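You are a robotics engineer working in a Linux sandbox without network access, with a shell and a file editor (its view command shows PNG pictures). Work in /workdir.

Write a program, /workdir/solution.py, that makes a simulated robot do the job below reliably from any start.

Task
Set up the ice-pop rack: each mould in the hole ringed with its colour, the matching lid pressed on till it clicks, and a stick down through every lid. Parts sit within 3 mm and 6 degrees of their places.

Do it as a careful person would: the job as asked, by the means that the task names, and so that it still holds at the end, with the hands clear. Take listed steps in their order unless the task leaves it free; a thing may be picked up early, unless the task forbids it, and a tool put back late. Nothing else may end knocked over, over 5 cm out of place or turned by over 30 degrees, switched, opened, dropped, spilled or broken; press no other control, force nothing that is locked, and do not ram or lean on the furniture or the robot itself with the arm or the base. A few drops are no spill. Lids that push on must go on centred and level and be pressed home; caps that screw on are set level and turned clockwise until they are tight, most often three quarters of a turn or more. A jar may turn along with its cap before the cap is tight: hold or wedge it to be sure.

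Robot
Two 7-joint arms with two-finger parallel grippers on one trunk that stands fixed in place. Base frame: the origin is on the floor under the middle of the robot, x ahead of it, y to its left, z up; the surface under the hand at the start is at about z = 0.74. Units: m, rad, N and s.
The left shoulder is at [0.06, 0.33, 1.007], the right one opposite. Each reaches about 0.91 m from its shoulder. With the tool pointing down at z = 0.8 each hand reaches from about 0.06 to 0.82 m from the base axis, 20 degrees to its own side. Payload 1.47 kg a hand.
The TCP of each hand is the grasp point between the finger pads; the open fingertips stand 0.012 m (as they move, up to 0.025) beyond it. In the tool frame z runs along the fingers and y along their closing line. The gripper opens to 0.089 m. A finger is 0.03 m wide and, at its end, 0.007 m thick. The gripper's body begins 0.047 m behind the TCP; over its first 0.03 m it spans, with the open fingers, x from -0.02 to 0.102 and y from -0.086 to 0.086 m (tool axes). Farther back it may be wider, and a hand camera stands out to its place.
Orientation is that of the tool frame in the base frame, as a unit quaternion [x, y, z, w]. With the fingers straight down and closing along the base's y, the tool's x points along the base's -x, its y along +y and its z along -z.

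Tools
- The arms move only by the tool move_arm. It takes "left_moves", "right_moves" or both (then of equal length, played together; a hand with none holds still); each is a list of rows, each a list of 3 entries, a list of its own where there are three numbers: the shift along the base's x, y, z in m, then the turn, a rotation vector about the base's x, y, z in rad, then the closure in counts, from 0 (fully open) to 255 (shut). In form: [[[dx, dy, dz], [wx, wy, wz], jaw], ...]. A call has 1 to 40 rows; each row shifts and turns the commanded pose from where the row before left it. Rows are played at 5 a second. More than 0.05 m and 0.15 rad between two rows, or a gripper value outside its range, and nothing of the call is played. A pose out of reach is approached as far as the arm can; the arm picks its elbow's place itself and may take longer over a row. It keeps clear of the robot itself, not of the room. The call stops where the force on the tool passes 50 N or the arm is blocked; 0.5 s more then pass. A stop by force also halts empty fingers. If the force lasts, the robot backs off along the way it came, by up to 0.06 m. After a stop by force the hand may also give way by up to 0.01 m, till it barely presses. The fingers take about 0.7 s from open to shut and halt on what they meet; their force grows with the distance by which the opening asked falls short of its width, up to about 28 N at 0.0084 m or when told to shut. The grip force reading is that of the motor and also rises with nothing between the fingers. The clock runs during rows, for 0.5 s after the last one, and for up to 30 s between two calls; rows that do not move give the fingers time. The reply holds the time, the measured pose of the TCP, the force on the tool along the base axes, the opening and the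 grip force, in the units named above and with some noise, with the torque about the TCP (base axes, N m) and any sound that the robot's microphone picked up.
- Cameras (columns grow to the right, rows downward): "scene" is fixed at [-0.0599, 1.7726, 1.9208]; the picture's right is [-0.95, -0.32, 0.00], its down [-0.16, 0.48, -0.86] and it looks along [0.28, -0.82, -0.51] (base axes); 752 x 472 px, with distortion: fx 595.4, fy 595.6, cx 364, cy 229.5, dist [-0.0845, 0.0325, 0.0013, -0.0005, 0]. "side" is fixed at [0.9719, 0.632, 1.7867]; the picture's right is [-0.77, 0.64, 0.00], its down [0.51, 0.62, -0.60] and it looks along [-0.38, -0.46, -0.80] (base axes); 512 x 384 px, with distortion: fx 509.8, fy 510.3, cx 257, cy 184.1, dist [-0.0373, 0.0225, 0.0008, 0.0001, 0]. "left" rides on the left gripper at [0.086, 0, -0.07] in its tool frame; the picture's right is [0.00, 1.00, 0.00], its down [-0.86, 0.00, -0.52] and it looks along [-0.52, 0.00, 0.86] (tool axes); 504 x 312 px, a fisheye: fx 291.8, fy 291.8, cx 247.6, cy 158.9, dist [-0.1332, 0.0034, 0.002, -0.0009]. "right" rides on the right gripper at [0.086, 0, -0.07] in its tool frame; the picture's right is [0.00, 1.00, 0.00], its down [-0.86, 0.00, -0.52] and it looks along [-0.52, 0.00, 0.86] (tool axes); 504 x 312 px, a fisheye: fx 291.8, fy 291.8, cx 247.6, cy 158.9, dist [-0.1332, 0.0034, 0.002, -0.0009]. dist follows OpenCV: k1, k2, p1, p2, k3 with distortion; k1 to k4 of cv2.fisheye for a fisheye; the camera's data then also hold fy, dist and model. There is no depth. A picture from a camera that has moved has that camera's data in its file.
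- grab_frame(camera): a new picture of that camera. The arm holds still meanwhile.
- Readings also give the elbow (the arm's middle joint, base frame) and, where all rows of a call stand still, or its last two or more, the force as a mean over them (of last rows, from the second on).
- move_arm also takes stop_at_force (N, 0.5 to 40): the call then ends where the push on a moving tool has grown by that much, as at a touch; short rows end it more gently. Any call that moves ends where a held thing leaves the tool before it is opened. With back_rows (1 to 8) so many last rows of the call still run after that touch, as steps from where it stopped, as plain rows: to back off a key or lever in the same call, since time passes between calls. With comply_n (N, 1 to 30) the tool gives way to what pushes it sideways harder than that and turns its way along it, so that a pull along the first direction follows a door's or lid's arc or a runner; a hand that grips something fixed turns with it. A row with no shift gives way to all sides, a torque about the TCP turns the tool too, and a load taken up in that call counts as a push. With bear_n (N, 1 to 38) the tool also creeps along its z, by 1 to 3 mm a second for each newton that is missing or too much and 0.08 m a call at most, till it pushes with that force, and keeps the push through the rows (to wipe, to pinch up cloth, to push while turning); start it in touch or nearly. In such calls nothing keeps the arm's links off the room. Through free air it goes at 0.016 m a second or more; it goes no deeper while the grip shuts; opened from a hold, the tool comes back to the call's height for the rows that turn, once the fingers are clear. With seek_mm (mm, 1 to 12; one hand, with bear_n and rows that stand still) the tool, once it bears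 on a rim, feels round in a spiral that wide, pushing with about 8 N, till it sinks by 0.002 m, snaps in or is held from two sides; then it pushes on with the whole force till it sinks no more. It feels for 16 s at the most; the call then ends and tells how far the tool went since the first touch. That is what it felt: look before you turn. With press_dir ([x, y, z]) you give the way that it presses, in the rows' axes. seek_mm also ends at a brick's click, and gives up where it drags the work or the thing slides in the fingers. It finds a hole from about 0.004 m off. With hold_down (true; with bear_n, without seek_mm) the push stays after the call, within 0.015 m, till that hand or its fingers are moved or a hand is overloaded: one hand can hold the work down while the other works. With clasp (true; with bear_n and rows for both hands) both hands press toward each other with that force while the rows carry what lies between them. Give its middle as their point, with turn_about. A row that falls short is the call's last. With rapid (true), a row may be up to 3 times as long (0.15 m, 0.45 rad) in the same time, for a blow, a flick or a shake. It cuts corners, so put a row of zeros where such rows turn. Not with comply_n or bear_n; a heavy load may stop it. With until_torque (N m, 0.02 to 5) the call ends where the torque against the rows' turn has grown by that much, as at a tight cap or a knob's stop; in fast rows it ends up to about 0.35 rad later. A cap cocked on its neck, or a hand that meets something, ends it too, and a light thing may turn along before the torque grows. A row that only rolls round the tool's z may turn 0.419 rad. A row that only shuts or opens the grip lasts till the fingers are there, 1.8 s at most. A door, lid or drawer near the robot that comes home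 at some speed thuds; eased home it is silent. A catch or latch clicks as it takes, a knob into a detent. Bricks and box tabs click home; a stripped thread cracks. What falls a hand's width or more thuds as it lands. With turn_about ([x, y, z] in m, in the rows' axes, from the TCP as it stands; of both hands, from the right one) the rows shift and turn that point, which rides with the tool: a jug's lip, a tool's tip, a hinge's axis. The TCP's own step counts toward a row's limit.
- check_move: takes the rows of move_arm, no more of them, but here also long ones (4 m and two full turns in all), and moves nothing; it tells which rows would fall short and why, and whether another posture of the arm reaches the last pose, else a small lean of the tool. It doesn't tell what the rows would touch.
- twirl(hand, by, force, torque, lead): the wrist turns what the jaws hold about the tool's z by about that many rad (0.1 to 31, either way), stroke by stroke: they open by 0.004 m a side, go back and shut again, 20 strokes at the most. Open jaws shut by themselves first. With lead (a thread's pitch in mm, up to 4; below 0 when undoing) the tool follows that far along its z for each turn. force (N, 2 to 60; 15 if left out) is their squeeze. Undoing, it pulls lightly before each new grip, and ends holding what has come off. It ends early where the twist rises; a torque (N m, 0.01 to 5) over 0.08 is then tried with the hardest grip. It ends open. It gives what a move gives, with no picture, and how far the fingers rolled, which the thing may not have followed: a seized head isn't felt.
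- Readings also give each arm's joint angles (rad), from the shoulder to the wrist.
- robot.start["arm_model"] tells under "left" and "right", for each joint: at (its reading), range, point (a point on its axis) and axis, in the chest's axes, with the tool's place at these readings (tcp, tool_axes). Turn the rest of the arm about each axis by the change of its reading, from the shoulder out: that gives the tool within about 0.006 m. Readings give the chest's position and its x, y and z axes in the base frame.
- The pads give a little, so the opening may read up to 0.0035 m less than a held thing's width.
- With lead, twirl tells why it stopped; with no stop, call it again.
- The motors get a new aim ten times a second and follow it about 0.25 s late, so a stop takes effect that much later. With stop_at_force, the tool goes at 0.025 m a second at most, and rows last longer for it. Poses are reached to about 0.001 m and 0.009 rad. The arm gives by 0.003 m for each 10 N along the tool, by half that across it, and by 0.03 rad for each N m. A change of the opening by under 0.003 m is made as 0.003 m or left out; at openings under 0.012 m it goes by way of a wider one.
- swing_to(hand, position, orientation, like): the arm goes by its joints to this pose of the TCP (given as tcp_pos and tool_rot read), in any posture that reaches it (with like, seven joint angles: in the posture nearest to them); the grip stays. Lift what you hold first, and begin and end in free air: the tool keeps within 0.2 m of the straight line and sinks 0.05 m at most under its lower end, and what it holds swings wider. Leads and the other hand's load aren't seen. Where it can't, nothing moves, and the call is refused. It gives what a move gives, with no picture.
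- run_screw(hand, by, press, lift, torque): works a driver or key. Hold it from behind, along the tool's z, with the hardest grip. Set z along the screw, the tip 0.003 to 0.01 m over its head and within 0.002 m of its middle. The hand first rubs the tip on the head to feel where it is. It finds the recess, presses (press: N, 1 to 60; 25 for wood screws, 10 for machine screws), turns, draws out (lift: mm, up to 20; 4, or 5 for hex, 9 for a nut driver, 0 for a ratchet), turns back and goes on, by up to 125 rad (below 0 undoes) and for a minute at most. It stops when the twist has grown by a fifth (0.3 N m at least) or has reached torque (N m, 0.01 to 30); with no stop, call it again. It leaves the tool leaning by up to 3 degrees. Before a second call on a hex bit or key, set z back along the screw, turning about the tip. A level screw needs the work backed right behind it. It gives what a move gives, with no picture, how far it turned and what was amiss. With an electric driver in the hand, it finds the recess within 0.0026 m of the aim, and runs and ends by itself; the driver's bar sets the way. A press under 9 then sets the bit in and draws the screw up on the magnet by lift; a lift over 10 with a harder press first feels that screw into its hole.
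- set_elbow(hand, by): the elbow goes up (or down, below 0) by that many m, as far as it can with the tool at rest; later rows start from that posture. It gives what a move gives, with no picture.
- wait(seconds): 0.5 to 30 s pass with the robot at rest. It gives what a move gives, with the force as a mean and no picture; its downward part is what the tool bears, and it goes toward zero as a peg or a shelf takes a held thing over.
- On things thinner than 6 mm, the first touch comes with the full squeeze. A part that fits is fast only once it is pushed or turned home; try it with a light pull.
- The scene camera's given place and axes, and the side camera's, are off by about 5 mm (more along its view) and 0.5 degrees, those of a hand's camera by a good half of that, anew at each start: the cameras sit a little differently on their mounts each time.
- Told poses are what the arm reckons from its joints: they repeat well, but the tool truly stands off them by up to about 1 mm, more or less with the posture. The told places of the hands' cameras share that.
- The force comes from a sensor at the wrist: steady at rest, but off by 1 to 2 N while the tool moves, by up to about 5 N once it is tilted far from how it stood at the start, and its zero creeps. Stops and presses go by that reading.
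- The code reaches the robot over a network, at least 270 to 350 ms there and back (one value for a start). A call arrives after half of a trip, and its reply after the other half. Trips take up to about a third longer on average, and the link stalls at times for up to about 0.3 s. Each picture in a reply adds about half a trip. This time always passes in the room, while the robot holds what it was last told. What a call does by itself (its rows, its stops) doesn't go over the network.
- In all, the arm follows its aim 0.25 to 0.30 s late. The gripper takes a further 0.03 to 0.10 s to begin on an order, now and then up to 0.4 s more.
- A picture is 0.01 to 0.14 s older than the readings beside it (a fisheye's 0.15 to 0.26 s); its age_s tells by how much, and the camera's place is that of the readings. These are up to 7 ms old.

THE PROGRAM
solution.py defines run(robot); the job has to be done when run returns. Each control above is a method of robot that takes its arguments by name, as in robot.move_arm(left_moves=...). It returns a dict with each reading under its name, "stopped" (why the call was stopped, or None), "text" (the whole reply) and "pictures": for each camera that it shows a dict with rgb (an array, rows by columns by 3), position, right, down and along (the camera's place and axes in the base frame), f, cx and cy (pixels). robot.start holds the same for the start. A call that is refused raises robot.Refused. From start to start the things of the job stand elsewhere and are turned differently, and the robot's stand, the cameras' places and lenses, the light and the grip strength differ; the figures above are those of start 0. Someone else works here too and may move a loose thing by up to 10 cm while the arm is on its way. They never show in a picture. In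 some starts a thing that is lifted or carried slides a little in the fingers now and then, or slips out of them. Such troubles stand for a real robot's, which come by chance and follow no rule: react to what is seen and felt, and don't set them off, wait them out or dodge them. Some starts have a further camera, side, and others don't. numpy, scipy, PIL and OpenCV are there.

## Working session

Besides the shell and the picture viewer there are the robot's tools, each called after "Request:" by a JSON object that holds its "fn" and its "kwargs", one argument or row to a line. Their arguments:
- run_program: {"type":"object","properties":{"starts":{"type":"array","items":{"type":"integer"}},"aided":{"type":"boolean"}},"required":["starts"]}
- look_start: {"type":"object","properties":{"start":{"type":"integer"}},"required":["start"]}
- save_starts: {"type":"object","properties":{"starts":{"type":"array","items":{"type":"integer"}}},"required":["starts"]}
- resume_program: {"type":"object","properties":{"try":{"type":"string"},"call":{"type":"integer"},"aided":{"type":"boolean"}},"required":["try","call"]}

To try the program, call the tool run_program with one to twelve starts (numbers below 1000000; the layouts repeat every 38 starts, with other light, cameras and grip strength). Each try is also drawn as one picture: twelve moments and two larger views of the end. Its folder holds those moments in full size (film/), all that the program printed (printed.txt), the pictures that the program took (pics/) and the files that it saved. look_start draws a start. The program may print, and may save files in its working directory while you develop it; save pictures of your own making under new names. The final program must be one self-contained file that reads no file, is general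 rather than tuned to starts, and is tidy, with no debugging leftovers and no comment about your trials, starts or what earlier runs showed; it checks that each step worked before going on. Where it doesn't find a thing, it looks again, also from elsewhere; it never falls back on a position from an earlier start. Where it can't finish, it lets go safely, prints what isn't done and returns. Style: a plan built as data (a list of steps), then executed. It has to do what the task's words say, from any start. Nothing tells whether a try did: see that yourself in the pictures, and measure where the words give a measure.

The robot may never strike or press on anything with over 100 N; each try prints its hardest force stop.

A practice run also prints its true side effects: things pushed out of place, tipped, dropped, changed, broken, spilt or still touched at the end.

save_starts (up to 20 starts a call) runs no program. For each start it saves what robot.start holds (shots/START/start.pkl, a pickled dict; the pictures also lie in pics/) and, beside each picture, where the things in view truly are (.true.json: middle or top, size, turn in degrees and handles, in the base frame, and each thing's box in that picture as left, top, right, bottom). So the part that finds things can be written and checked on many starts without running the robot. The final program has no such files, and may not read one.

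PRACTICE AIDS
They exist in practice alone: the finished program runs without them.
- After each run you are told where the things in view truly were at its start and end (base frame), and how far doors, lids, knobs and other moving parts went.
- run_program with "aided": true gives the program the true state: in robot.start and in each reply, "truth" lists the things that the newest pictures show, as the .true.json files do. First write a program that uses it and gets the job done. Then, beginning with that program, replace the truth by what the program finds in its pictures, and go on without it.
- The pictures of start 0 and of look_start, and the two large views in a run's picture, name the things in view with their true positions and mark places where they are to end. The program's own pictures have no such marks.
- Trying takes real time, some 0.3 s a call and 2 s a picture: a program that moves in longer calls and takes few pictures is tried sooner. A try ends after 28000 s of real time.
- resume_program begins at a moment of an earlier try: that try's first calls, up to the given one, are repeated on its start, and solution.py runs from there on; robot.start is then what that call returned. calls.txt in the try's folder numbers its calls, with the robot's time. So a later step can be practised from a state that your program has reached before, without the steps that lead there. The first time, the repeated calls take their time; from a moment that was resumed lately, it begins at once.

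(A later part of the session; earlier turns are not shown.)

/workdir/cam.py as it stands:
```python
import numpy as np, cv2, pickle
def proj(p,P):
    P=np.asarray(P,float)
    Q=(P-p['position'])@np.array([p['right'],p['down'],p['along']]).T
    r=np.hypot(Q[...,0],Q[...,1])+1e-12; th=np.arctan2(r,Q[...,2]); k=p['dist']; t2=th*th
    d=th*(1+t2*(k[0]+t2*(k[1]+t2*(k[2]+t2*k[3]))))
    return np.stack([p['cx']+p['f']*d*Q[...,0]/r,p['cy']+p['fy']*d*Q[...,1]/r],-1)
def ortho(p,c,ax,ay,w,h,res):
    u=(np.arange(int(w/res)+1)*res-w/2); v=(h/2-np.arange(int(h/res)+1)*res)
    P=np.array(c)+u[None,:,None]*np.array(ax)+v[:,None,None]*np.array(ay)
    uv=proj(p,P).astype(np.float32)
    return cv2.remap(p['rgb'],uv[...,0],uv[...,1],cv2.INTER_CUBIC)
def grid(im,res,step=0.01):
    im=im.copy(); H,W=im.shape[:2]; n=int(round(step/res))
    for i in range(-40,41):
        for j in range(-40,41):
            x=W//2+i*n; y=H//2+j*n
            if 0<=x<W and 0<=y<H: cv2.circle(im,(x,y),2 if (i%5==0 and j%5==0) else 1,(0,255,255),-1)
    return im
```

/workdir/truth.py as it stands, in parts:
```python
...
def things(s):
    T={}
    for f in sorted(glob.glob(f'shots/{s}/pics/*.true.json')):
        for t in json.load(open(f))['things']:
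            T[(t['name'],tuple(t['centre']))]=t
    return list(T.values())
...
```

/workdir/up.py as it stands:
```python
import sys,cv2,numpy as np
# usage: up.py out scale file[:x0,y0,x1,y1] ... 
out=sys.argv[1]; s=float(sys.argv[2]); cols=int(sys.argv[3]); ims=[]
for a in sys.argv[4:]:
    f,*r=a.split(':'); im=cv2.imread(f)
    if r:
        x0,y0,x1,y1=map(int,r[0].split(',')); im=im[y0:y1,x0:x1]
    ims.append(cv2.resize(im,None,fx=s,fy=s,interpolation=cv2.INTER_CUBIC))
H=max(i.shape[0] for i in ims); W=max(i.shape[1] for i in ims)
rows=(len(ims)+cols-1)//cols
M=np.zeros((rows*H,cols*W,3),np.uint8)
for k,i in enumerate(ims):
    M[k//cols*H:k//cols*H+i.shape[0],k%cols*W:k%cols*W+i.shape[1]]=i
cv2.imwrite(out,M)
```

```bash
cd /workdir; R=$(ls -d runs/* | tail -1); echo $R; head -70 $R/printed.txt | cut -c1-250
```

```text
runs/005_start0
go [0.4  0.5  1.05] t 3.0 [0.3996, 0.5006, 1.0498] F [0.2, 0.1, 0.1] w 0.0888 0.1 el 1.288 q7 -3.0 None [] []
go [ 0.519 -0.452  0.92 ] t 8.7 [0.5194, -0.4512, 0.9205] F [-0.1, -0.1, 0.0] w 0.0888 0.1 el 1.293 q7 -0.37 None [] []
go [ 0.519 -0.452  0.822] t 10.5 [0.5191, -0.4524, 0.8219] F [0.0, 0.0, 0.1] w 0.0888 0.1 el 1.269 q7 -0.564 None [] []
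rel [0, 0, 0]{} t 12.4 [0.5188, -0.4522, 0.822] F [-0.2, -0.1, -0.1] w 0.0467 28.1 el 1.269 q7 -0.562 None [] ['left_mean force', 'right_mean force']
go [ 0.519 -0.452  0.92 ] t 14.2 [0.5186, -0.452, 0.9202] F [-0.1, 0.0, -0.3] w 0.0467 27.8 el 1.2942 q7 -0.368 None [] []
go [0.3911 0.0261 0.92  ] t 17.8 [0.3912, 0.0273, 0.9203] F [0.0, 0.0, -0.4] w 0.0467 27.3 el 1.292 q7 0.759 None [] []
   T 5 green ice-pop mould [0.391, 0.027, 0.875] 150.0 1 [0.838, 0.913]
go [0.3911 0.0261 0.84  ] t 20.3 [0.3915, 0.0257, 0.8392] F [-0.1, 0.0, -0.2] w 0.0467 27.8 el 1.2789 q7 0.71 None [] []
rel [0, 0, -0.02]{'stop_at_force': 4} t 22.6 [0.3915, 0.026, 0.832] F [-0.1, -0.1, 0.4] w 0.0467 28.1 el 1.2769 q7 0.703 stopped in row 7 (right hand): the force on the tool changed [] ['stopped in row 7 (right hand)']
rel [0, 0, 0]{} t 24.3 [0.3915, 0.026, 0.832] F [-0.1, -0.1, -0.1] w 0.0607 0.0 el 1.2769 q7 0.703 None [] ['left_mean force', 'right_mean force']
go [0.3911 0.0261 0.9   ] t 25.9 [0.3918, 0.0255, 0.9006] F [0.0, -0.3, -0.2] w 0.0607 0.2 el 1.2911 q7 0.759 None [] []
   T 0 ice-pop rack [0.482, 0.042, 0.77] 160.0 0 [0.74, 0.8]
   T 5 green ice-pop mould [0.392, 0.026, 0.787] 150.0 0 [0.75, 0.824]
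go [ 0.543 -0.247  0.9  ] t 29.4 [0.5424, -0.2477, 0.8987] F [-0.1, 0.0, -0.2] w 0.0888 0.0 el 1.287 q7 0.394 None [] []
go [ 0.543  -0.247   0.7635] t 31.9 [0.5435, -0.2465, 0.764] F [0.1, 0.0, 0.1] w 0.0888 0.1 el 1.246 q7 0.211 None [] []
rel [0, 0, 0]{} t 33.8 [0.5433, -0.246, 0.7639] F [0.0, 0.2, 0.0] w 0.0536 27.8 el 1.2461 q7 0.213 None [] ['left_mean force', 'right_mean force']
   T 15 green slotted lid [0.544, -0.246, 0.75] 139.0 0 [0.74, 0.759]
go [ 0.543 -0.247  0.9  ] t 36.2 [0.5427, -0.2482, 0.9003] F [-0.1, 0.0, -0.1] w 0.0536 27.5 el 1.288 q7 0.403 None [] []
go [0.3911 0.0261 0.88  ] t 39.3 [0.3915, 0.0271, 0.8797] F [0.1, 0.0, -0.1] w 0.0536 28.2 el 1.2871 q7 -0.122 None [] []
   T 15 green slotted lid [0.392, 0.028, 0.865] -151.0 0 [0.855, 0.875]
go [0.3951 0.0261 0.853 ] t 41.2 [0.3953, 0.0257, 0.8526] F [0.1, 0.0, 0.0] w 0.0536 27.8 el 1.2811 q7 -0.143 None [] []
rel [0, 0, -0.02]{'stop_at_force': 3} t 43.1 [0.3955, 0.0259, 0.8477] F [0.0, 0.0, 0.3] w 0.0536 28.0 el 1.2797 q7 -0.147 stopped in row 5 (right hand): the force on the tool changed [] ['stopped in row 5 (right hand)']
go [0.3941 0.0261 0.853 ] t 44.5 [0.3943, 0.0267, 0.853] F [0.0, 0.1, -0.3] w 0.0536 28.1 el 1.2811 q7 -0.14 None [] []
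rel [0, 0, -0.02]{'stop_at_force': 3} t 46.5 [0.394, 0.0262, 0.8474] F [-0.1, 0.0, -0.1] w 0.0536 27.0 el 1.2801 q7 -0.141 stopped in row 5 (right hand): the force on the tool changed [] ['stopped in row 5 (right hand)']
go [0.3931 0.0261 0.853 ] t 47.8 [0.3925, 0.0261, 0.853] F [-0.1, -0.1, -0.2] w 0.0536 27.8 el 1.282 q7 -0.145 None [] []
rel [0, 0, -0.02]{'stop_at_force': 3} t 49.7 [0.393, 0.0265, 0.8465] F [-0.2, -0.3, 0.0] w 0.0536 28.1 el 1.2801 q7 -0.148 stopped in row 5 (right hand): the force on the tool changed [] ['stopped in row 5 (right hand)']
go [0.3911 0.0291 0.853 ] t 51.1 [0.3908, 0.029, 0.8527] F [-0.1, -0.2, -0.2] w 0.0536 27.2 el 1.2821 q7 -0.138 None [] []
rel [0, 0, -0.02]{'stop_at_force': 3} t 53.0 [0.3911, 0.0294, 0.848] F [-0.1, -0.1, 0.5] w 0.0536 27.6 el 1.2799 q7 -0.14 stopped in row 5 (right hand): the force on the tool changed [] ['stopped in row 5 (right hand)']
go [0.3911 0.0281 0.853 ] t 54.3 [0.3909, 0.0272, 0.8531] F [-0.2, 0.0, -0.2] w 0.0536 27.5 el 1.2819 q7 -0.127 None [] []
rel [0, 0, -0.02]{'stop_at_force': 3} t 56.4 [0.3911, 0.0275, 0.8468] F [-0.1, -0.2, 0.2] w 0.0536 28.2 el 1.2801 q7 -0.133 stopped in row 6 (right hand): the force on the tool changed [] ['stopped in row 6 (right hand)']
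go [0.3911 0.0261 0.853 ] t 57.7 [0.3915, 0.0263, 0.8532] F [0.0, -0.1, -0.1] w 0.0536 28.0 el 1.2822 q7 -0.145 None [] []
rel [0, 0, -0.02]{'stop_at_force': 3} t 59.8 [0.3915, 0.026, 0.8454] F [-0.2, -0.1, 0.0] w 0.0536 27.4 el 1.2799 q7 -0.15 stopped in row 6 (right hand): the force on the tool changed [] ['stopped in row 6 (right hand)']
   T 15 green slotted lid [0.392, 0.027, 0.831] -151.0 1 [0.821, 0.842]
rel [0, 0, -0.002]{} t 61.9 [0.3909, 0.0259, 0.8433] F [0.4, -0.3, 0.0] w 0.0536 28.1 el 1.2799 q7 -0.15 None [] ['left_mean force', 'right_mean force']
rel [0, 0, -0.002]{} t 63.4 [0.391, 0.0259, 0.8414] F [0.2, -0.3, 0.1] w 0.0536 28.2 el 1.279 q7 -0.152 None [] ['left_mean force', 'right_mean force']
rel [0, 0, -0.002]{} t 65.0 [0.391, 0.0261, 0.8405] F [0.3, -0.4, 2.1] w 0.0536 27.2 el 1.279 q7 -0.152 None [] ['left_mean force', 'right_mean force']
rel [0, 0, -0.002]{} t 66.6 [0.3912, 0.0261, 0.8402] F [-0.7, -1.2, 4.8] w 0.0536 28.3 el 1.279 q7 -0.15 None [] ['left_mean force', 'right_mean force']
rel [0, 0, -0.002]{} t 68.2 [0.3913, 0.0261, 0.84] F [-2.0, -2.6, 8.7] w 0.0536 28.0 el 1.279 q7 -0.15 None [] ['left_mean force', 'right_mean force']
rel [0, 0, -0.002]{} t 69.7 [0.3916, 0.0261, 0.8396] F [-3.5, -4.3, 12.6] w 0.0536 27.5 el 1.2792 q7 -0.154 None [] ['left_mean force', 'right_mean force']
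rel [0, 0, -0.002]{} t 71.3 [0.3915, 0.026, 0.8385] F [-4.6, -5.5, 15.3] w 0.0531 27.7 el 1.2791 q7 -0.155 None ['heard: snap'] ['left_mean force', 'right_mean force', 'heard']
rel [0, 0, -0.002]{} t 72.8 [0.3916, 0.026, 0.8385] F [-6.0, -6.8, 19.3] w 0.0536 28.2 el 1.2791 q7 -0.155 None [] ['left_mean force', 'right_mean force']
rel [0, 0, -0.002]{} t 74.5 [0.3917, 0.0261, 0.8384] F [-7.1, -8.2, 23.0] w 0.0531 27.8 el 1.2791 q7 -0.159 None [] ['left_mean force', 'right_mean force']
rel [0, 0, -0.002]{} t 76.2 [0.3924, 0.0268, 0.835] F [-4.1, -5.4, 18.1] w 0.0531 27.6 el 1.278 q7 -0.159 None [] ['left_mean force', 'right_mean force']
rel [0, 0, -0.002]{} t 77.7 [0.3924, 0.0268, 0.835] F [-5.9, -7.3, 22.3] w 0.0531 27.4 el 1.278 q7 -0.159 None [] ['left_mean force', 'right_mean force']
rel [0, 0, -0.002]{} t 79.2 [0.3925, 0.0269, 0.8347] F [-7.0, -8.5, 25.4] w 0.0531 27.3 el 1.278 q7 -0.161 None [] ['left_mean force', 'right_mean force']
   T 5 green ice-pop mould [0.392, 0.026, 0.787] 150.0 0 [0.75, 0.824]
   T 15 green slotted lid [0.392, 0.026, 0.825] -153.0 0 [0.815, 0.834]
rel [0, 0, 0.024]{} t 81.9 [0.3912, 0.0256, 0.8462] F [-0.2, 0.1, -0.2] w 0.0531 27.5 el 1.2809 q7 -0.145 None [] ['left_mean force', 'right_mean force']
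rel [0, 0, 0.02]{} t 84.0 [0.3907, 0.0264, 0.8657] F [-0.2, 0.1, -0.2] w 0.0531 26.8 el 1.2851 q7 -0.127 None [] ['left_mean force', 'right_mean force']
   T 5 green ice-pop mould [0.39, 0.026, 0.818] 150.0 0 [0.781, 0.855]
   T 15 green slotted lid [0.39, 0.026, 0.856] -153.0 0 [0.846, 0.865]
rel [0, 0, -0.025]{'stop_at_force': 3} t 87.6 [0.3913, 0.0264, 0.8407] F [-0.3, 0.0, -0.1] w 0.0531 27.8 el 1.2791 q7 -0.147 None [] []
rel [0, 0, 0]{} t 89.4 [0.3914, 0.0264, 0.841] F [-0.2, 0.1, 0.2] w 0.0683 0.0 el 1.2791 q7 -0.147 None [] ['left_mean force', 'right_mean force']
go [0.3911 0.0261 0.9   ] t 91.0 [0.391, 0.0255, 0.9004] F [-0.3, -0.2, 0.1] w 0.0683 0.0 el 1.2909 q7 -0.096 None [] []
   T 0 ice-pop rack [0.482, 0.042, 0.77] 160.0 0 [0.74, 0.8]
   T 5 green ice-pop mould [0.391, 0.026, 0.787] 150.0 0 [0.75, 0.824]
   T 15 green slotted lid [0.391, 0.026, 0.825] -153.0 0 [0.815, 0.834]
t: 91.0
left_tcp_pos: [0.3996, 0.5003, 1.0496]
left_tool_rot: [-0.172, 0.985, -0.001, 0.001]
left_force: [-0.1, 0.1, -0.3]
left_ft_torque: [-0.01, -0.01, 0.0]
left_gripper_width: 0.0888
left_grip_force: 0.1
left_joint angles: [0.361, -0.456, -0.672, 2.135, -0.281, 1.377, -3.0]
left_elbow: [-0.0141, 0.3932, 1.288]
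right_tcp_pos: [0.391, 0.0255, 0.9004]
right_tool_rot: [0.907, 0.422, 0.001, -0.001]
right_force: [-0.3, -0.2, 0.1]
right_ft_torque: [0.02, -0.07, 0.0]
```

```bash
cd /workdir; cat > m2.py <<'E'
from cam import *; from truth import *
from scipy.spatial.transform import Rotation as Rot
import collections
M=[];C=collections.defaultdict(list)
for s in range(38):
    d=pickle.load(open(f'shots/{s}/start.pkl','rb')); T=things(s)
    for h in('left','right'):
        p=d['pictures'][h]; R=Rot.from_quat(d[h+'_tool_rot']).as_matrix()
        M.append(np.r_[R.T@(p['position']-d[h+'_tcp_pos']),R.T@p['along'],R.T@p['right']])
        im=cv2.GaussianBlur(p['rgb'].astype(np.float32),(0,0),1)
        hsv=cv2.cvtColor(im/255,cv2.COLOR_RGB2HSV)
        m=(hsv[...,0]>190)&(hsv[...,0]<240)&(hsv[...,1]>0.2)&(hsv[...,2]>0.15)
        tab=np.median(im[m],0); C['table'].append((tab,tab))
        for t in T:
            if 'rack' in t['name'] or 'stick' in t['name']: continue
            c=np.array(t['centre']); 
            if 'lid' in t['name']: c=c+[0.022,0,0.002]
            uv=proj(p,c)
            if 90<uv[0]<410 and 10<uv[1]<195: C[t['name']].append((im[int(uv[1]),int(uv[0])],tab))
M=np.array(M); print(M.mean(0).round(4),M.std(0).round(4))
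for k,v in sorted(C.items()):
    a=np.array([x[0] for x in v]); h=cv2.cvtColor(a[None]/255,cv2.COLOR_RGB2HSV)[0]
    hh=(h[:,0]+30)%360-30
    print(k,len(v),'H',np.percentile(hh,[0,10,50,90,100]).round(),'S',np.percentile(h[:,1],[0,10,50,90,100]).round(2),'V',np.percentile(h[:,2],[0,10,50,90,100]).round(2))
a=np.array([x[0] for x in C['table']]); print(np.percentile(a[:,0]/a[:,1],[0,10,50,90,100]),np.percentile(a[:,2]/a[:,1],[0,10,50,90,100]))
E
python3 m2.py; R=runs/004_start0; python3 up.py v/a.png 6 2 $R/l1.png:170,150,330,290 runs/003_start0/lid3.png:175,85,335,225 runs/003_start0/lid2.png:175,115,335,255 $R/m1.png:170,130,330,280
```

```text
[ 8.63e-02  1.00e-04 -6.90e-02 -5.17e-01  0.00e+00  8.56e-01  0.00e+00
  1.00e+00  0.00e+00] [0.0005 0.0006 0.0003 0.0008 0.0009 0.0005 0.001  0.     0.0009]
green ice-pop mould 9 H [113. 114. 116. 120. 121.] S [0.66 0.69 0.81 0.94 0.96] V [0.01 0.02 0.19 0.54 0.64]
green slotted lid 22 H [105. 113. 117. 131. 137.] S [0.44 0.5  0.63 0.68 0.71] V [0.33 0.37 0.47 0.59 0.62]
orange ice-pop mould 9 H [18. 19. 22. 23. 23.] S [0.86 0.87 0.89 0.92 0.95] V [0.22 0.56 0.71 0.75 0.81]
purple ice-pop mould 11 H [280. 282. 289. 297. 305.] S [0.42 0.6  0.64 0.81 0.92] V [0.06 0.08 0.3  0.43 0.54]
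red ice-pop mould 14 H [-3. -1. -0.  1.  1.] S [0.73 0.78 0.82 0.98 0.99] V [0.04 0.07 0.46 0.69 0.76]
red slotted lid 19 H [-19.  -6.   0.   3. 307.] S [0.17 0.43 0.71 0.77 0.79] V [0.31 0.47 0.63 0.8  0.81]
table 76 H [209. 211. 213. 215. 216.] S [0.26 0.33 0.38 0.42 0.46] V [0.34 0.39 0.46 0.58 0.64]
white ice-pop mould 13 H [ 17.  27.  33.  73. 156.] S [0.03 0.04 0.14 0.25 0.29] V [0.07 0.11 0.23 0.81 0.86]
yellow ice-pop mould 14 H [38. 41. 46. 49. 50.] S [0.81 0.83 0.92 0.99 1.  ] V [0.21 0.28 0.51 0.76 0.78]
yellow slotted lid 23 H [42. 45. 48. 50. 58.] S [0.35 0.38 0.84 0.92 0.94] V [0.42 0.43 0.67 0.81 0.95]
[0.71442014 0.75083852 0.78865135 0.81670988 0.87598419] [1.18476868 1.21817416 1.26002645 1.31509507 1.34981573]
```

View /workdir/v/a.png

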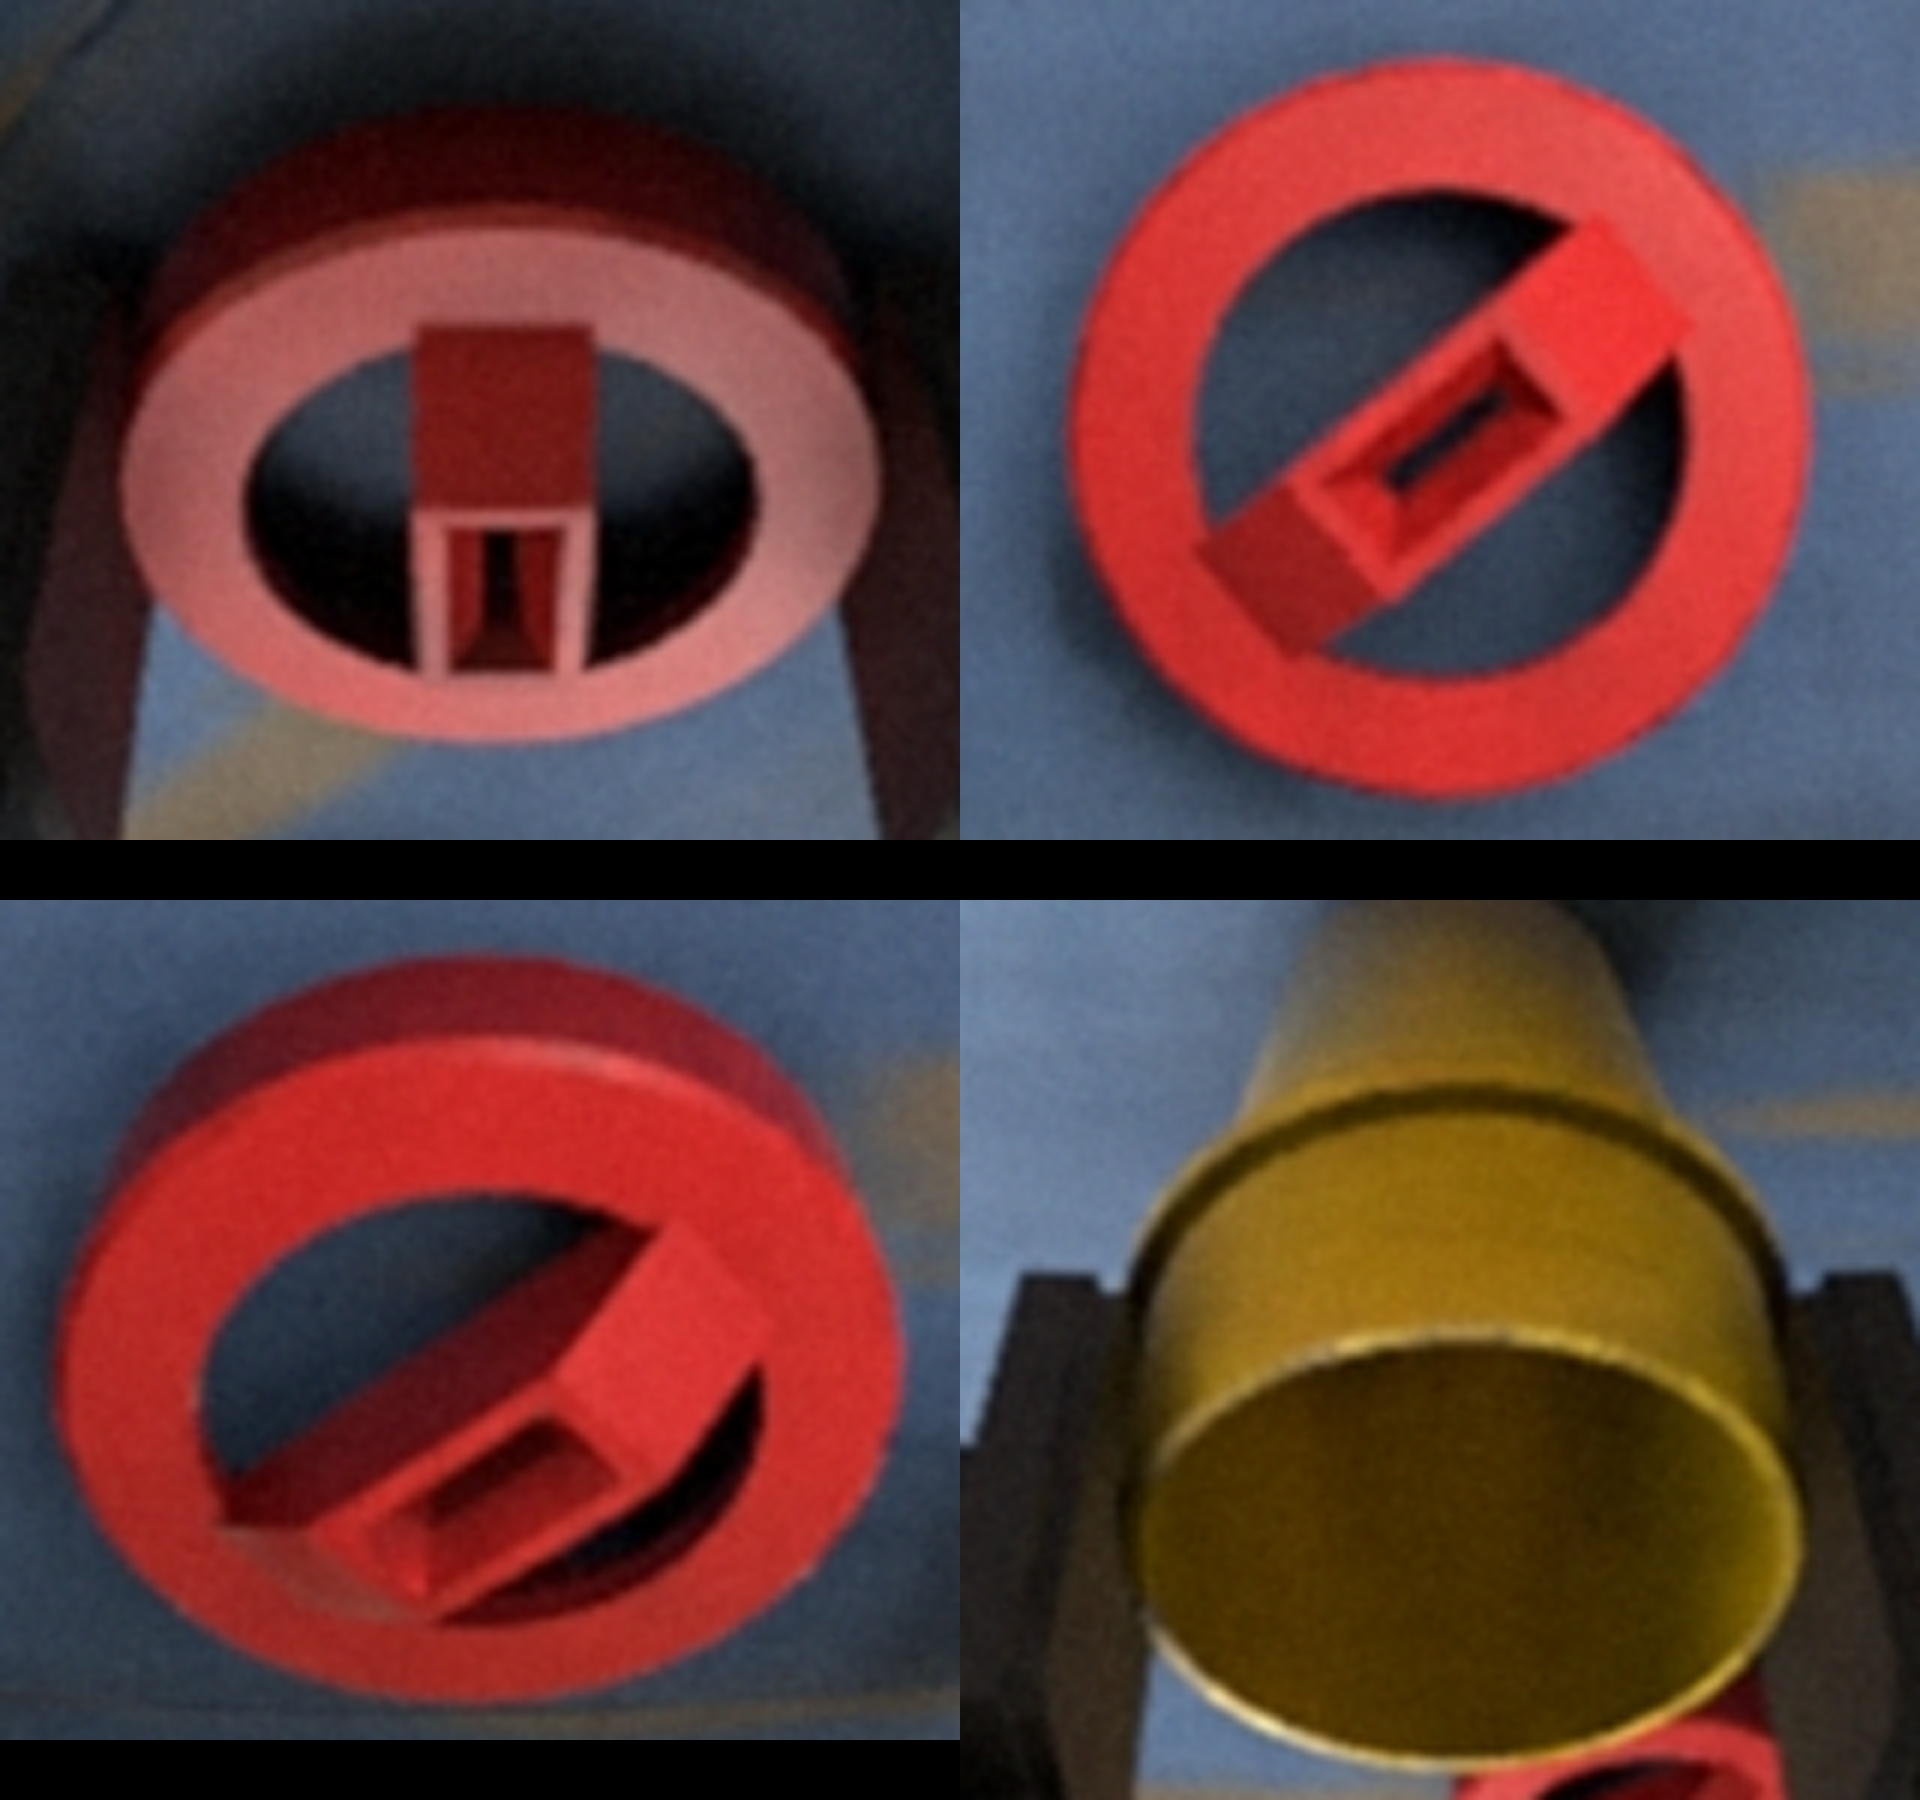

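```bash
cd /workdir; mkdir -p src; cat > src/10_geom.py <<'E'
# ----------------------------------------------------------------- geometry

UP = np.array([0.0, 0.0, 1.0])


def rigid(turn=(0, 0, 0), shift=(0, 0, 0)):
    """A 4 x 4 pose from a rotation vector and a shift."""
    pose = np.eye(4)
    pose[:3, :3] = cv2.Rodrigues(np.array(turn, float))[0]
    pose[:3, 3] = shift
    return pose


def level(x, y, z, yaw=0.0):
    return rigid((0, 0, yaw), (x, y, z))


def shifted(pose, shift):
    return rigid(shift=shift) @ pose


def inverse(pose):
    back = np.eye(4)
    back[:3, :3] = pose[:3, :3].T
    back[:3, 3] = -pose[:3, 3] @ pose[:3, :3]
    return back


def carry(pose, points):
    return np.asarray(points, float) @ pose[:3, :3].T + pose[:3, 3]


def turn_of(matrix):
    return Rotation.from_matrix(matrix[:3, :3]).as_rotvec()


def yaw_of(pose):
    return np.arctan2(pose[1, 0], pose[0, 0])


def lean_of(pose):
    return np.arccos(np.clip(pose[2, 2], -1, 1))


def wrap(angle, period=2 * np.pi):
    return (angle + period / 2) % period - period / 2


def norm(vectors):
    return np.linalg.norm(vectors, axis=-1)


def unit(vectors):
    return vectors / (norm(vectors)[..., None] + 1e-12)


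def box(xs, ys, zs):
    return np.array(list(itertools.product(xs, ys, zs)), float)


class Shape:
    """A solid made of turned profiles and convex blocks, with its sharp edges (built in mm)."""

    def __init__(self):
        self.bands = np.zeros((0, 4))
        self.blocks = []
        self.points = np.zeros((0, 3))
        self.tangents = np.zeros((0, 3))
        self.corners = np.zeros((0, 3))

    def lathe(self, profile):
        profile = np.array(profile, float) / 1000
        self.bands = np.vstack([self.bands, np.hstack([profile[:-1], profile[1:]])])
        angles = np.linspace(0, 2 * np.pi, 16, endpoint=False)
        for r, z in profile:
            ring = np.c_[r * np.cos(angles), r * np.sin(angles), np.full(16, z)]
            self.corners = np.vstack([self.corners, ring])
        return self

    def block(self, corners):
        corners = np.array(corners, float) / 1000
        self.blocks.append(np.unique(ConvexHull(corners).equations.round(7), axis=0))
        self.corners = np.vstack([self.corners, corners])
        return self

    def circle(self, r, z, centre=(0, 0), count=48):
        angles = np.linspace(0, 2 * np.pi, count, endpoint=False)
        cos, sin = np.cos(angles), np.sin(angles)
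        points = np.c_[centre[0] + r * cos, centre[1] + r * sin, np.full(count, z)]
        return self._edges(points, np.c_[-sin, cos, 0 * cos])

    def line(self, a, b, count):
        a, b = np.array(a, float), np.array(b, float)
        parts = (np.arange(count) + 1.0) / (count + 1)
        return self._edges(a + parts[:, None] * (b - a), np.tile(unit(b - a), (count, 1)))

    def rectangle(self, xs, ys, z, counts):
        for y in ys:
            self.line((xs[0], y, z), (xs[1], y, z), counts[0])
        for x in xs:
            self.line((x, ys[0], z), (x, ys[1], z), counts[1])
        return self

    def _edges(self, points, tangents):
        self.points = np.vstack([self.points, points / 1000])
        self.tangents = np.vstack([self.tangents, tangents])
        return self

    def outline(self, eye):
        """The sharp edges, and the lines where the turned walls curve out of the eye's sight."""
        points, tangents = [self.points], [self.tangents]
        far, bearing = np.hypot(eye[0], eye[1]), np.arctan2(eye[1], eye[0])
        for r0, z0, r1, z1 in self.bands[self.bands[:, 3] - self.bands[:, 1] > 0.008]:
            cos = (r0 + (r1 - r0) / (z1 - z0) * (eye[2] - z0)) / (far + 1e-9)
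            if abs(cos) < 0.95:
                parts = np.linspace(0.1, 0.9, int((z1 - z0) / 0.004) + 2)[:, None]
                for angle in bearing + np.arccos(cos) * np.array([-1, 1]):
                    a = np.array([r0 * np.cos(angle), r0 * np.sin(angle), z0])
                    b = np.array([r1 * np.cos(angle), r1 * np.sin(angle), z1])
                    points.append(a + parts * (b - a))
                    tangents.append(np.tile(unit(b - a), (len(parts), 1)))
        return np.vstack(points), np.vstack(tangents)

    def hit(self, eye, rays):
        """How far along each ray the solid is first met, in ray lengths (inf for a miss)."""
        first = np.full(len(rays), np.inf)
        low, high = self.corners.min(0), self.corners.max(0)
        to_middle = (low + high) / 2 - eye
        near = norm(np.cross(unit(rays), to_middle)) < norm(high - low) / 2
        rays, found = rays[near], first[near]
        with np.errstate(all="ignore"):
            for r0, z0, r1, z1 in self.bands:
                if z0 == z1:
                    t = (z0 - eye[2]) / rays[:, 2]
                    r = norm(eye[:2] + t[:, None] * rays[:, :2])
                    found = np.where((t > 0) & ((r - r0) * (r - r1) <= 0), np.minimum(found, t), found)
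                    continue
                slope = (r1 - r0) / (z1 - z0)
                r_eye, r_ray = r0 + slope * (eye[2] - z0), slope * rays[:, 2]
                a = rays[:, 0] ** 2 + rays[:, 1] ** 2 - r_ray ** 2
                b = rays[:, :2] @ eye[:2] - r_eye * r_ray
                root = np.sqrt(b * b - a * (eye[:2] @ eye[:2] - r_eye ** 2))
                for t in ((-b - root) / a, (-b + root) / a):
                    z = eye[2] + t * rays[:, 2]
                    found = np.where((t > 0) & ((z - z0) * (z - z1) <= 0), np.minimum(found, t), found)
            for planes in self.blocks:
                speed = rays @ planes[:, :3].T + 1e-15
                t = -(planes[:, :3] @ eye + planes[:, 3]) / speed
                enter = np.where(speed < 0, t, -np.inf).max(1)
                leave = np.where(speed > 0, t, np.inf).min(1)
                found = np.where((enter > 0) & (enter < leave), np.minimum(found, enter), found)
        first[near] = found
        return first


def first_hit(solids, eye, rays):
    """The nearest of several (shape, pose) pairs along each ray from the eye."""
    first = np.full(len(rays), np.inf)
    for shape, pose in solids:
        first = np.minimum(first, shape.hit((eye - pose[:3, 3]) @ pose[:3, :3], rays @ pose[:3, :3]))
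    return first


E
cat > dev.py <<'E'
import itertools, numpy as np, cv2, pickle
from scipy.spatial.transform import Rotation
from scipy.spatial import ConvexHull
from scipy.optimize import least_squares
exec(open('src/10_geom.py').read())
class V:
    def __init__(s,f):
        d=pickle.load(open(f,'rb')); p,st=d[0],d[1]; s.p=p; s.name=f; s.st=st
        s.told=np.eye(4); R=np.array([p['right'],p['down'],p['along']]).T; u,_,vt=np.linalg.svd(R); s.told[:3,:3]=u@vt; s.told[:3,3]=p['position']
        s.h=min(('left','right'),key=lambda h:norm(np.array(st[h+'_tcp_pos'])-p['position']))
        s.tool=np.eye(4); s.tool[:3,:3]=Rotation.from_quat(st[s.h+'_tool_rot']).as_matrix(); s.tool[:3,3]=st[s.h+'_tcp_pos']
        s.w=st[s.h+'_gripper_width']
        s.im=cv2.GaussianBlur(p['rgb'].astype(np.float32),(0,0),0.6)
    def proj(s,cam,P,df=0):
        p=s.p; Q=(P-cam[:3,3])@cam[:3,:3]
        r=np.hypot(Q[...,0],Q[...,1])+1e-12; th=np.arctan2(r,Q[...,2]); k=p['dist']; t2=th*th
        d=th*(1+t2*(k[0]+t2*(k[1]+t2*(k[2]+t2*k[3]))))*(1+df)
        return np.stack([p['cx']+p['f']*d*Q[...,0]/r,p['cy']+p['fy']*d*Q[...,1]/r],-1)
    def match(s,uv,n,R):
        t=np.arange(-R-1,R+1.01,0.25); q=(uv[:,None]+t[None,:,None]*n[:,None]).astype(np.float32)
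        pr=cv2.remap(s.im,q[...,0],q[...,1],cv2.INTER_CUBIC)
        g=norm(pr[:,4:]-pr[:,:-4]); t=t[2:-2]
        pk=(g[:,1:-1]>=g[:,:-2])&(g[:,1:-1]>=g[:,2:])
        sc=np.where(pk,g[:,1:-1]/(1+(t[1:-1]/R)**2),0); i=sc.argmax(1)+1; a=np.arange(len(uv))
        l,c,r=g[a,i-1],g[a,i],g[a,i+1]
        off=t[i]+0.25*0.5*(l-r)/(l-2*c+r-1e-6)
        return off,np.where(sc.max(1)>0,c,0)
def finger_guess(w):
    S=Shape(); w=w*500; tip=25-13*max(0,(w-10)/34.4)**2.4
    for s in(1,-1):
        S.block(box((-16,16),(s*(w-1),s*(w+9)),(tip+1,tip-45))).block(box((-16,16),(s*(w-1),s*(w+14)),(tip-12,tip-45))).block(box((-20,20),(s*(w-1),s*(w+45)),(tip-34,tip-80)))
    return S
def solve(views,build,x0,Rs=(6,4,3,2,1.5,1.5),prior=None,scale=None,thr=5):
    """build(x,k)->(cam,[(shape,pose)...],occluders,df)"""
    x=np.array(x0,float); scale=np.ones(len(x)) if scale is None else np.array(scale,float)
    for R in Rs:
        C=[]
        for k,v in enumerate(views):
            cam,objs,occ,df=build(x,k)
            for j,(sh,T) in enumerate(objs):
                P,Tn=sh.outline(carry(inverse(T),cam[:3,3])); P=carry(T,P); Tn=Tn@T[:3,:3].T
                D=P-cam[:3,3]; ok=first_hit(objs+occ+[(finger_guess(v.w),v.tool)],cam[:3,3],D)>1-0.0015/norm(D)
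                uv=v.proj(cam,P,df); t=unit(v.proj(cam,P+1e-4*Tn,df)-uv); n=np.c_[-t[:,1],t[:,0]]
                ok&=(uv[:,0]>8)&(uv[:,0]<496)&(uv[:,1]>8)&(uv[:,1]<304)&(np.hypot(uv[:,0]-248,uv[:,1]-159)<245)
                off,g=v.match(uv,n,R); ok&=g>thr
                C.append((k,j,np.flatnonzero(ok),(uv+off[:,None]*n)[ok],n[ok],len(P)))
        def res(x,split=False):
            out=[];B={}
            for k,j,idx,tg,n,N in C:
                if k not in B: B[k]=build(x,k)
                cam,objs,occ,df=B[k]; sh,T=objs[j]
                P=sh.outline(carry(inverse(T),cam[:3,3]))[0]
                out.append(((views[k].proj(cam,carry(T,P[idx]),df)-tg)*n).sum(1) if len(P)==N else np.zeros(len(idx)))
            if split: return out
            if prior is not None: out.append(prior(x))
            return np.concatenate(out)
        x=least_squares(lambda y:res(x+y*scale),np.zeros(len(x)),loss='cauchy',f_scale=R/5,diff_step=None,max_nfev=6,jac=lambda y:np.array([(res(x+(y+1e-2*e)*scale)-res(x+y*scale))/1e-2 for e in np.eye(len(x))]).T).x*scale+x
    r=res(x,True)
    return x,[(c[0],c[1],len(a),round(float(np.median(abs(a))),2) if len(a) else 0) for c,a in zip(C,r)]
def draw(v,cam,objs,occ=[],df=0,s=4,crop=True):
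    im=cv2.resize(v.p['rgb'][:,:,::-1],None,fx=s,fy=s,interpolation=cv2.INTER_CUBIC); U=[]
    for sh,T in objs:
        P=carry(T,sh.outline(carry(inverse(T),cam[:3,3]))[0]); D=P-cam[:3,3]
        ok=first_hit(objs+occ+[(finger_guess(v.w),v.tool)],cam[:3,3],D)>1-0.0015/norm(D)
        uv=(v.proj(cam,P[ok],df)+0.5)*s-0.5; U.append(uv)
        for u in uv: cv2.circle(im,tuple(np.round(u*16).astype(int)),20,(255,255,0),-1,cv2.LINE_AA,4)
    if crop:
        U=np.vstack(U); a=np.maximum(U.min(0)-30,0).astype(int); b=(U.max(0)+30).astype(int); im=im[a[1]:b[1],a[0]:b[0]]
    return im
def mont(ims,cols,out):
    H=max(i.shape[0] for i in ims); W=max(i.shape[1] for i in ims); rows=(len(ims)+cols-1)//cols
    M=np.zeros((rows*H,cols*W,3),np.uint8)
    for k,i in enumerate(ims): M[k//cols*H:k//cols*H+i.shape[0],k%cols*W:k%cols*W+i.shape[1]]=i
    cv2.imwrite(out,M)
E
cat > m3.py <<'E'
from dev import *
np.set_printoptions(suppress=True,linewidth=200,precision=4)
R='runs/004_start0/'
views=[V(R+f+'.pkl') for f in 'cal30 cal90 cal150 cal210 cal270 calp'.split()]+[V('runs/003_start0/rack1.pkl'),V('runs/003_start0/lid0.pkl')]
for v in views: print((inverse(v.tool)@v.told)[:3,3]*1000,turn_of(inverse(v.tool)@v.told))
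import functools
@functools.cache
def rack(ro,ri,px,py):
    S=Shape().block(box((-123,123),(-92,80),(-60,0)))
    for i in(-1,0,1):
        for j in(-.5,.5): S.circle(ro,0,(i*px,j*py)).circle(ri,0,(i*px,j*py))
    return S
for mode in('fixed','pose','df'):
    def build(x,k):
        cam=views[k].told@rigid(x[0:3],x[3:6])
        cam=shifted(cam,x[15+3*k:18+3*k]) if mode!='fixed' else cam
        return cam,[(rack(*x[10:14]),level(*x[6:10]))],[],x[14] if mode=='df' else 0
    n=0 if mode=='fixed' else 3*len(views)
    x0=np.r_[np.zeros(6),0.480,0.0364,0.80,np.radians(160),31.5,22,80,80,0,np.zeros(n)]
    x,st=solve(views,build,x0,scale=np.r_[[.003]*3,[.001]*3,.001,.001,.001,.01,1,1,1,1,.01,[.001]*n],prior=lambda x:np.r_[x[15:]/0.002,x[14]*10,(x[8]-.8)/.01])
    print(mode,x[:3],x[3:6]*1000,x[6:9],np.degrees(x[9]),x[10:15],x[15:].reshape(-1,3).T*1000,st,sep='\n')
    pickle.dump(x,open('cal_'+mode+'.pkl','wb'))
E
time python3 m3.py
```

```text
[ 86.368    1.3721 -67.875 ] [-0.4247 -0.4277  1.5261]
[ 85.4974   0.9974 -68.7778] [-0.4249 -0.4244  1.5293]
[ 85.3689   0.0295 -68.3094] [-0.4264 -0.4269  1.5288]
[ 86.0285  -0.6743 -68.5659] [-0.4262 -0.4253  1.5298]
[ 86.9025  -0.9922 -68.4461] [-0.4264 -0.426   1.5279]
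[ 85.6098  -1.0125 -68.0375] [-0.4269 -0.4251  1.5283]
[ 86.8961   1.1476 -68.4   ] [-0.4245 -0.4285  1.5283]
[ 87.3795   0.5142 -68.6496] [-0.4277 -0.4294  1.5248]
fixed
[-0.0052  0.0056 -0.0002]
[-3.0432  0.1608 -1.2983]
[0.4796 0.0362 0.7996]
160.07738592661624
[30.9361 22.2308 79.8588 79.9731  0.    ]
[]
[(0, 0, 521, 0.21), (1, 0, 542, 0.19), (2, 0, 494, 0.19), (3, 0, 548, 0.25), (4, 0, 576, 0.19), (5, 0, 429, 0.2), (6, 0, 450, 0.33), (7, 0, 534, 0.19)]
pose
[-0.0071  0.0064 -0.0032]
[-3.1546 -0.19   -2.0499]
[0.4797 0.0362 0.7998]
160.25378478480292
[31.0308 22.3101 80.1063 80.206  -0.    ]
[[-0.0848  0.0608  0.0689 -0.2351  0.141   0.0141  0.6062 -0.4631]
 [ 0.0252  0.0195 -0.0527  0.0979  0.0865 -0.1096  0.0522 -0.1224]
 [ 0.0167  0.0676  0.1767 -0.1038 -0.1611  0.3199  0.0576 -0.7714]]
[(0, 0, 521, 0.18), (1, 0, 542, 0.19), (2, 0, 496, 0.18), (3, 0, 548, 0.18), (4, 0, 576, 0.18), (5, 0, 429, 0.18), (6, 0, 448, 0.16), (7, 0, 537, 0.18)]
df
[-0.0074  0.0072 -0.0039]
[-3.2945 -0.256  -1.708 ]
[0.4797 0.0362 0.7996]
160.30609091747434
[31.0817 22.3474 80.2271 80.327  -0.0024]
[[-0.0764  0.0699  0.0753 -0.2347  0.1238  0.0014  0.5845 -0.437 ]
 [ 0.0205  0.0076 -0.0501  0.1109  0.0886 -0.136   0.0808 -0.1268]
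 [-0.0169  0.0724  0.1316 -0.1188 -0.1852  0.3409  0.0861 -1.3367]]
[(0, 0, 521, 0.18), (1, 0, 542, 0.19), (2, 0, 496, 0.16), (3, 0, 548, 0.19), (4, 0, 576, 0.18), (5, 0, 429, 0.17), (6, 0, 448, 0.17), (7, 0, 535, 0.18)]
real	0m6.253s
user	0m11.053s
sys	0m0.154s
```

```bash
cd /workdir; cat > m4.py <<'E'
from dev import *
import functools
np.set_printoptions(suppress=True,linewidth=200,precision=3)
c=pickle.load(open('cal_pose.pkl','rb')); K=rigid(c[:3],c[3:6])
R='runs/004_start0/'; R3='runs/003_start0/'
@functools.cache
def lid(ro,zs,rt,zt,ri,bw,b0,b1,zb,fx,fy):
    S=Shape().lathe([(24,0),(ro,0),(ro,zs),(rt,zt),(ri,zt),(ri,zt-2),(24,zt-2),(24,0)])
    S.block(np.vstack([box((-b0,b0),(-bw,bw),(zt,)),box((-b1,b1),(-bw,bw),(zb,))]))
    S.circle(ro,0).circle(rt,zt).circle(ri,zt).rectangle((-b1,b1),(-bw,bw),zb,(5,3)).rectangle((-b0,b0),(-bw,bw),zt,(8,3)).rectangle((-fx,fx),(-fy,fy),zb,(4,2))
    for sx in(1,-1):
        for sy in(1,-1): S.line((sx*b0,sy*bw,zt),(sx*b1,sy*bw,zb),3)
    return S
views=[V(R3+f+'.pkl') for f in 'lid1 lid2 lid3'.split()]+[V(R+'l0.pkl')]
def build(x,k):
    return shifted(views[k].told@K,x[14+3*k:17+3*k]),[(lid(*x[3:14]),level(x[0],x[1],0.74,x[2]))],[],0
x0=np.r_[0.394,0.262,np.radians(-50),26.4,10,25.5,11,17.5,4.8,18.5,9,19,7.5,3.2,np.zeros(12)]
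x,st=solve(views,build,x0,Rs=(4,3,2,2,1.5,1.5),scale=np.r_[.001,.001,.01,[1]*11,[.001]*12],prior=lambda x:np.r_[x[14:]/0.0002,(x[4]-10)*3])
print(x[:3],x[3:14],x[14:]*1000,st)
ims=[draw(v,*build(x,k),s=4) for k,v in enumerate(views)]
@functools.cache
def mould(rb,rc,z0,rk,z1,ru,ri,zt):
    S=Shape().lathe([(0,0),(rb,0),(rc,z0),(rk,z0),(rk,z1),(ru,z1),(ru,zt),(ri,zt),(ri,z1),(rb-1,3),(0,3)])
    return S.circle(rb,0).circle(rk,z0).circle(rk,z1).circle(ru,z1).circle(ru,zt).circle(ri,zt)
views=[V(R3+f+'.pkl') for f in 'mould0 mould1 mould2'.split()]+[V(R+'m0.pkl'),V(R+'m1.pkl')]
def build(x,k):
    return shifted(views[k].told@K,x[10+3*k:13+3*k]),[(mould(*x[2:10]),level(x[0],x[1],0.74))],[],0
x0=np.r_[0.519,0.291,17,21.7,50,25,53,23.2,22.2,74,np.zeros(15)]
x,st=solve(views,build,x0,Rs=(4,3,2,2,1.5,1.5),scale=np.r_[.001,.001,[1]*8,[.001]*15],prior=lambda x:np.r_[x[10:]/0.0002])
print(x[:2],x[2:10],x[10:]*1000,st)
ims+=[draw(v,*build(x,k),s=4) for k,v in enumerate(views)]
mont(ims,3,'v/a.png')
E
time python3 m4.py
```

```text
[ 0.392  0.262 -0.863] [26.691 10.    26.729 11.926 17.731  5.636 18.993  9.594 19.162  7.592  5.718] [-0.002 -0.004 -0.244  0.021 -0.155  0.017 -0.828  0.059  0.011 -0.013 -0.586  2.55 ] [(0, 0, 159, 0.26), (1, 0, 152, 0.24), (2, 0, 141, 0.17), (3, 0, 161, 0.23)]
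[0.519 0.291] [16.782 22.119 49.779 25.991 52.859 23.312 21.284 73.991] [-0.185  0.076  0.007  0.051  0.007 -0.071 -0.011 -0.313  0.231  0.031 -0.021  0.517 -0.035 -0.614 -0.002] [(0, 0, 182, 0.23), (1, 0, 203, 0.26), (2, 0, 154, 0.28), (3, 0, 197, 0.23), (4, 0, 188, 0.31)]
real	0m3.137s
user	0m5.756s
sys	0m0.144s
```

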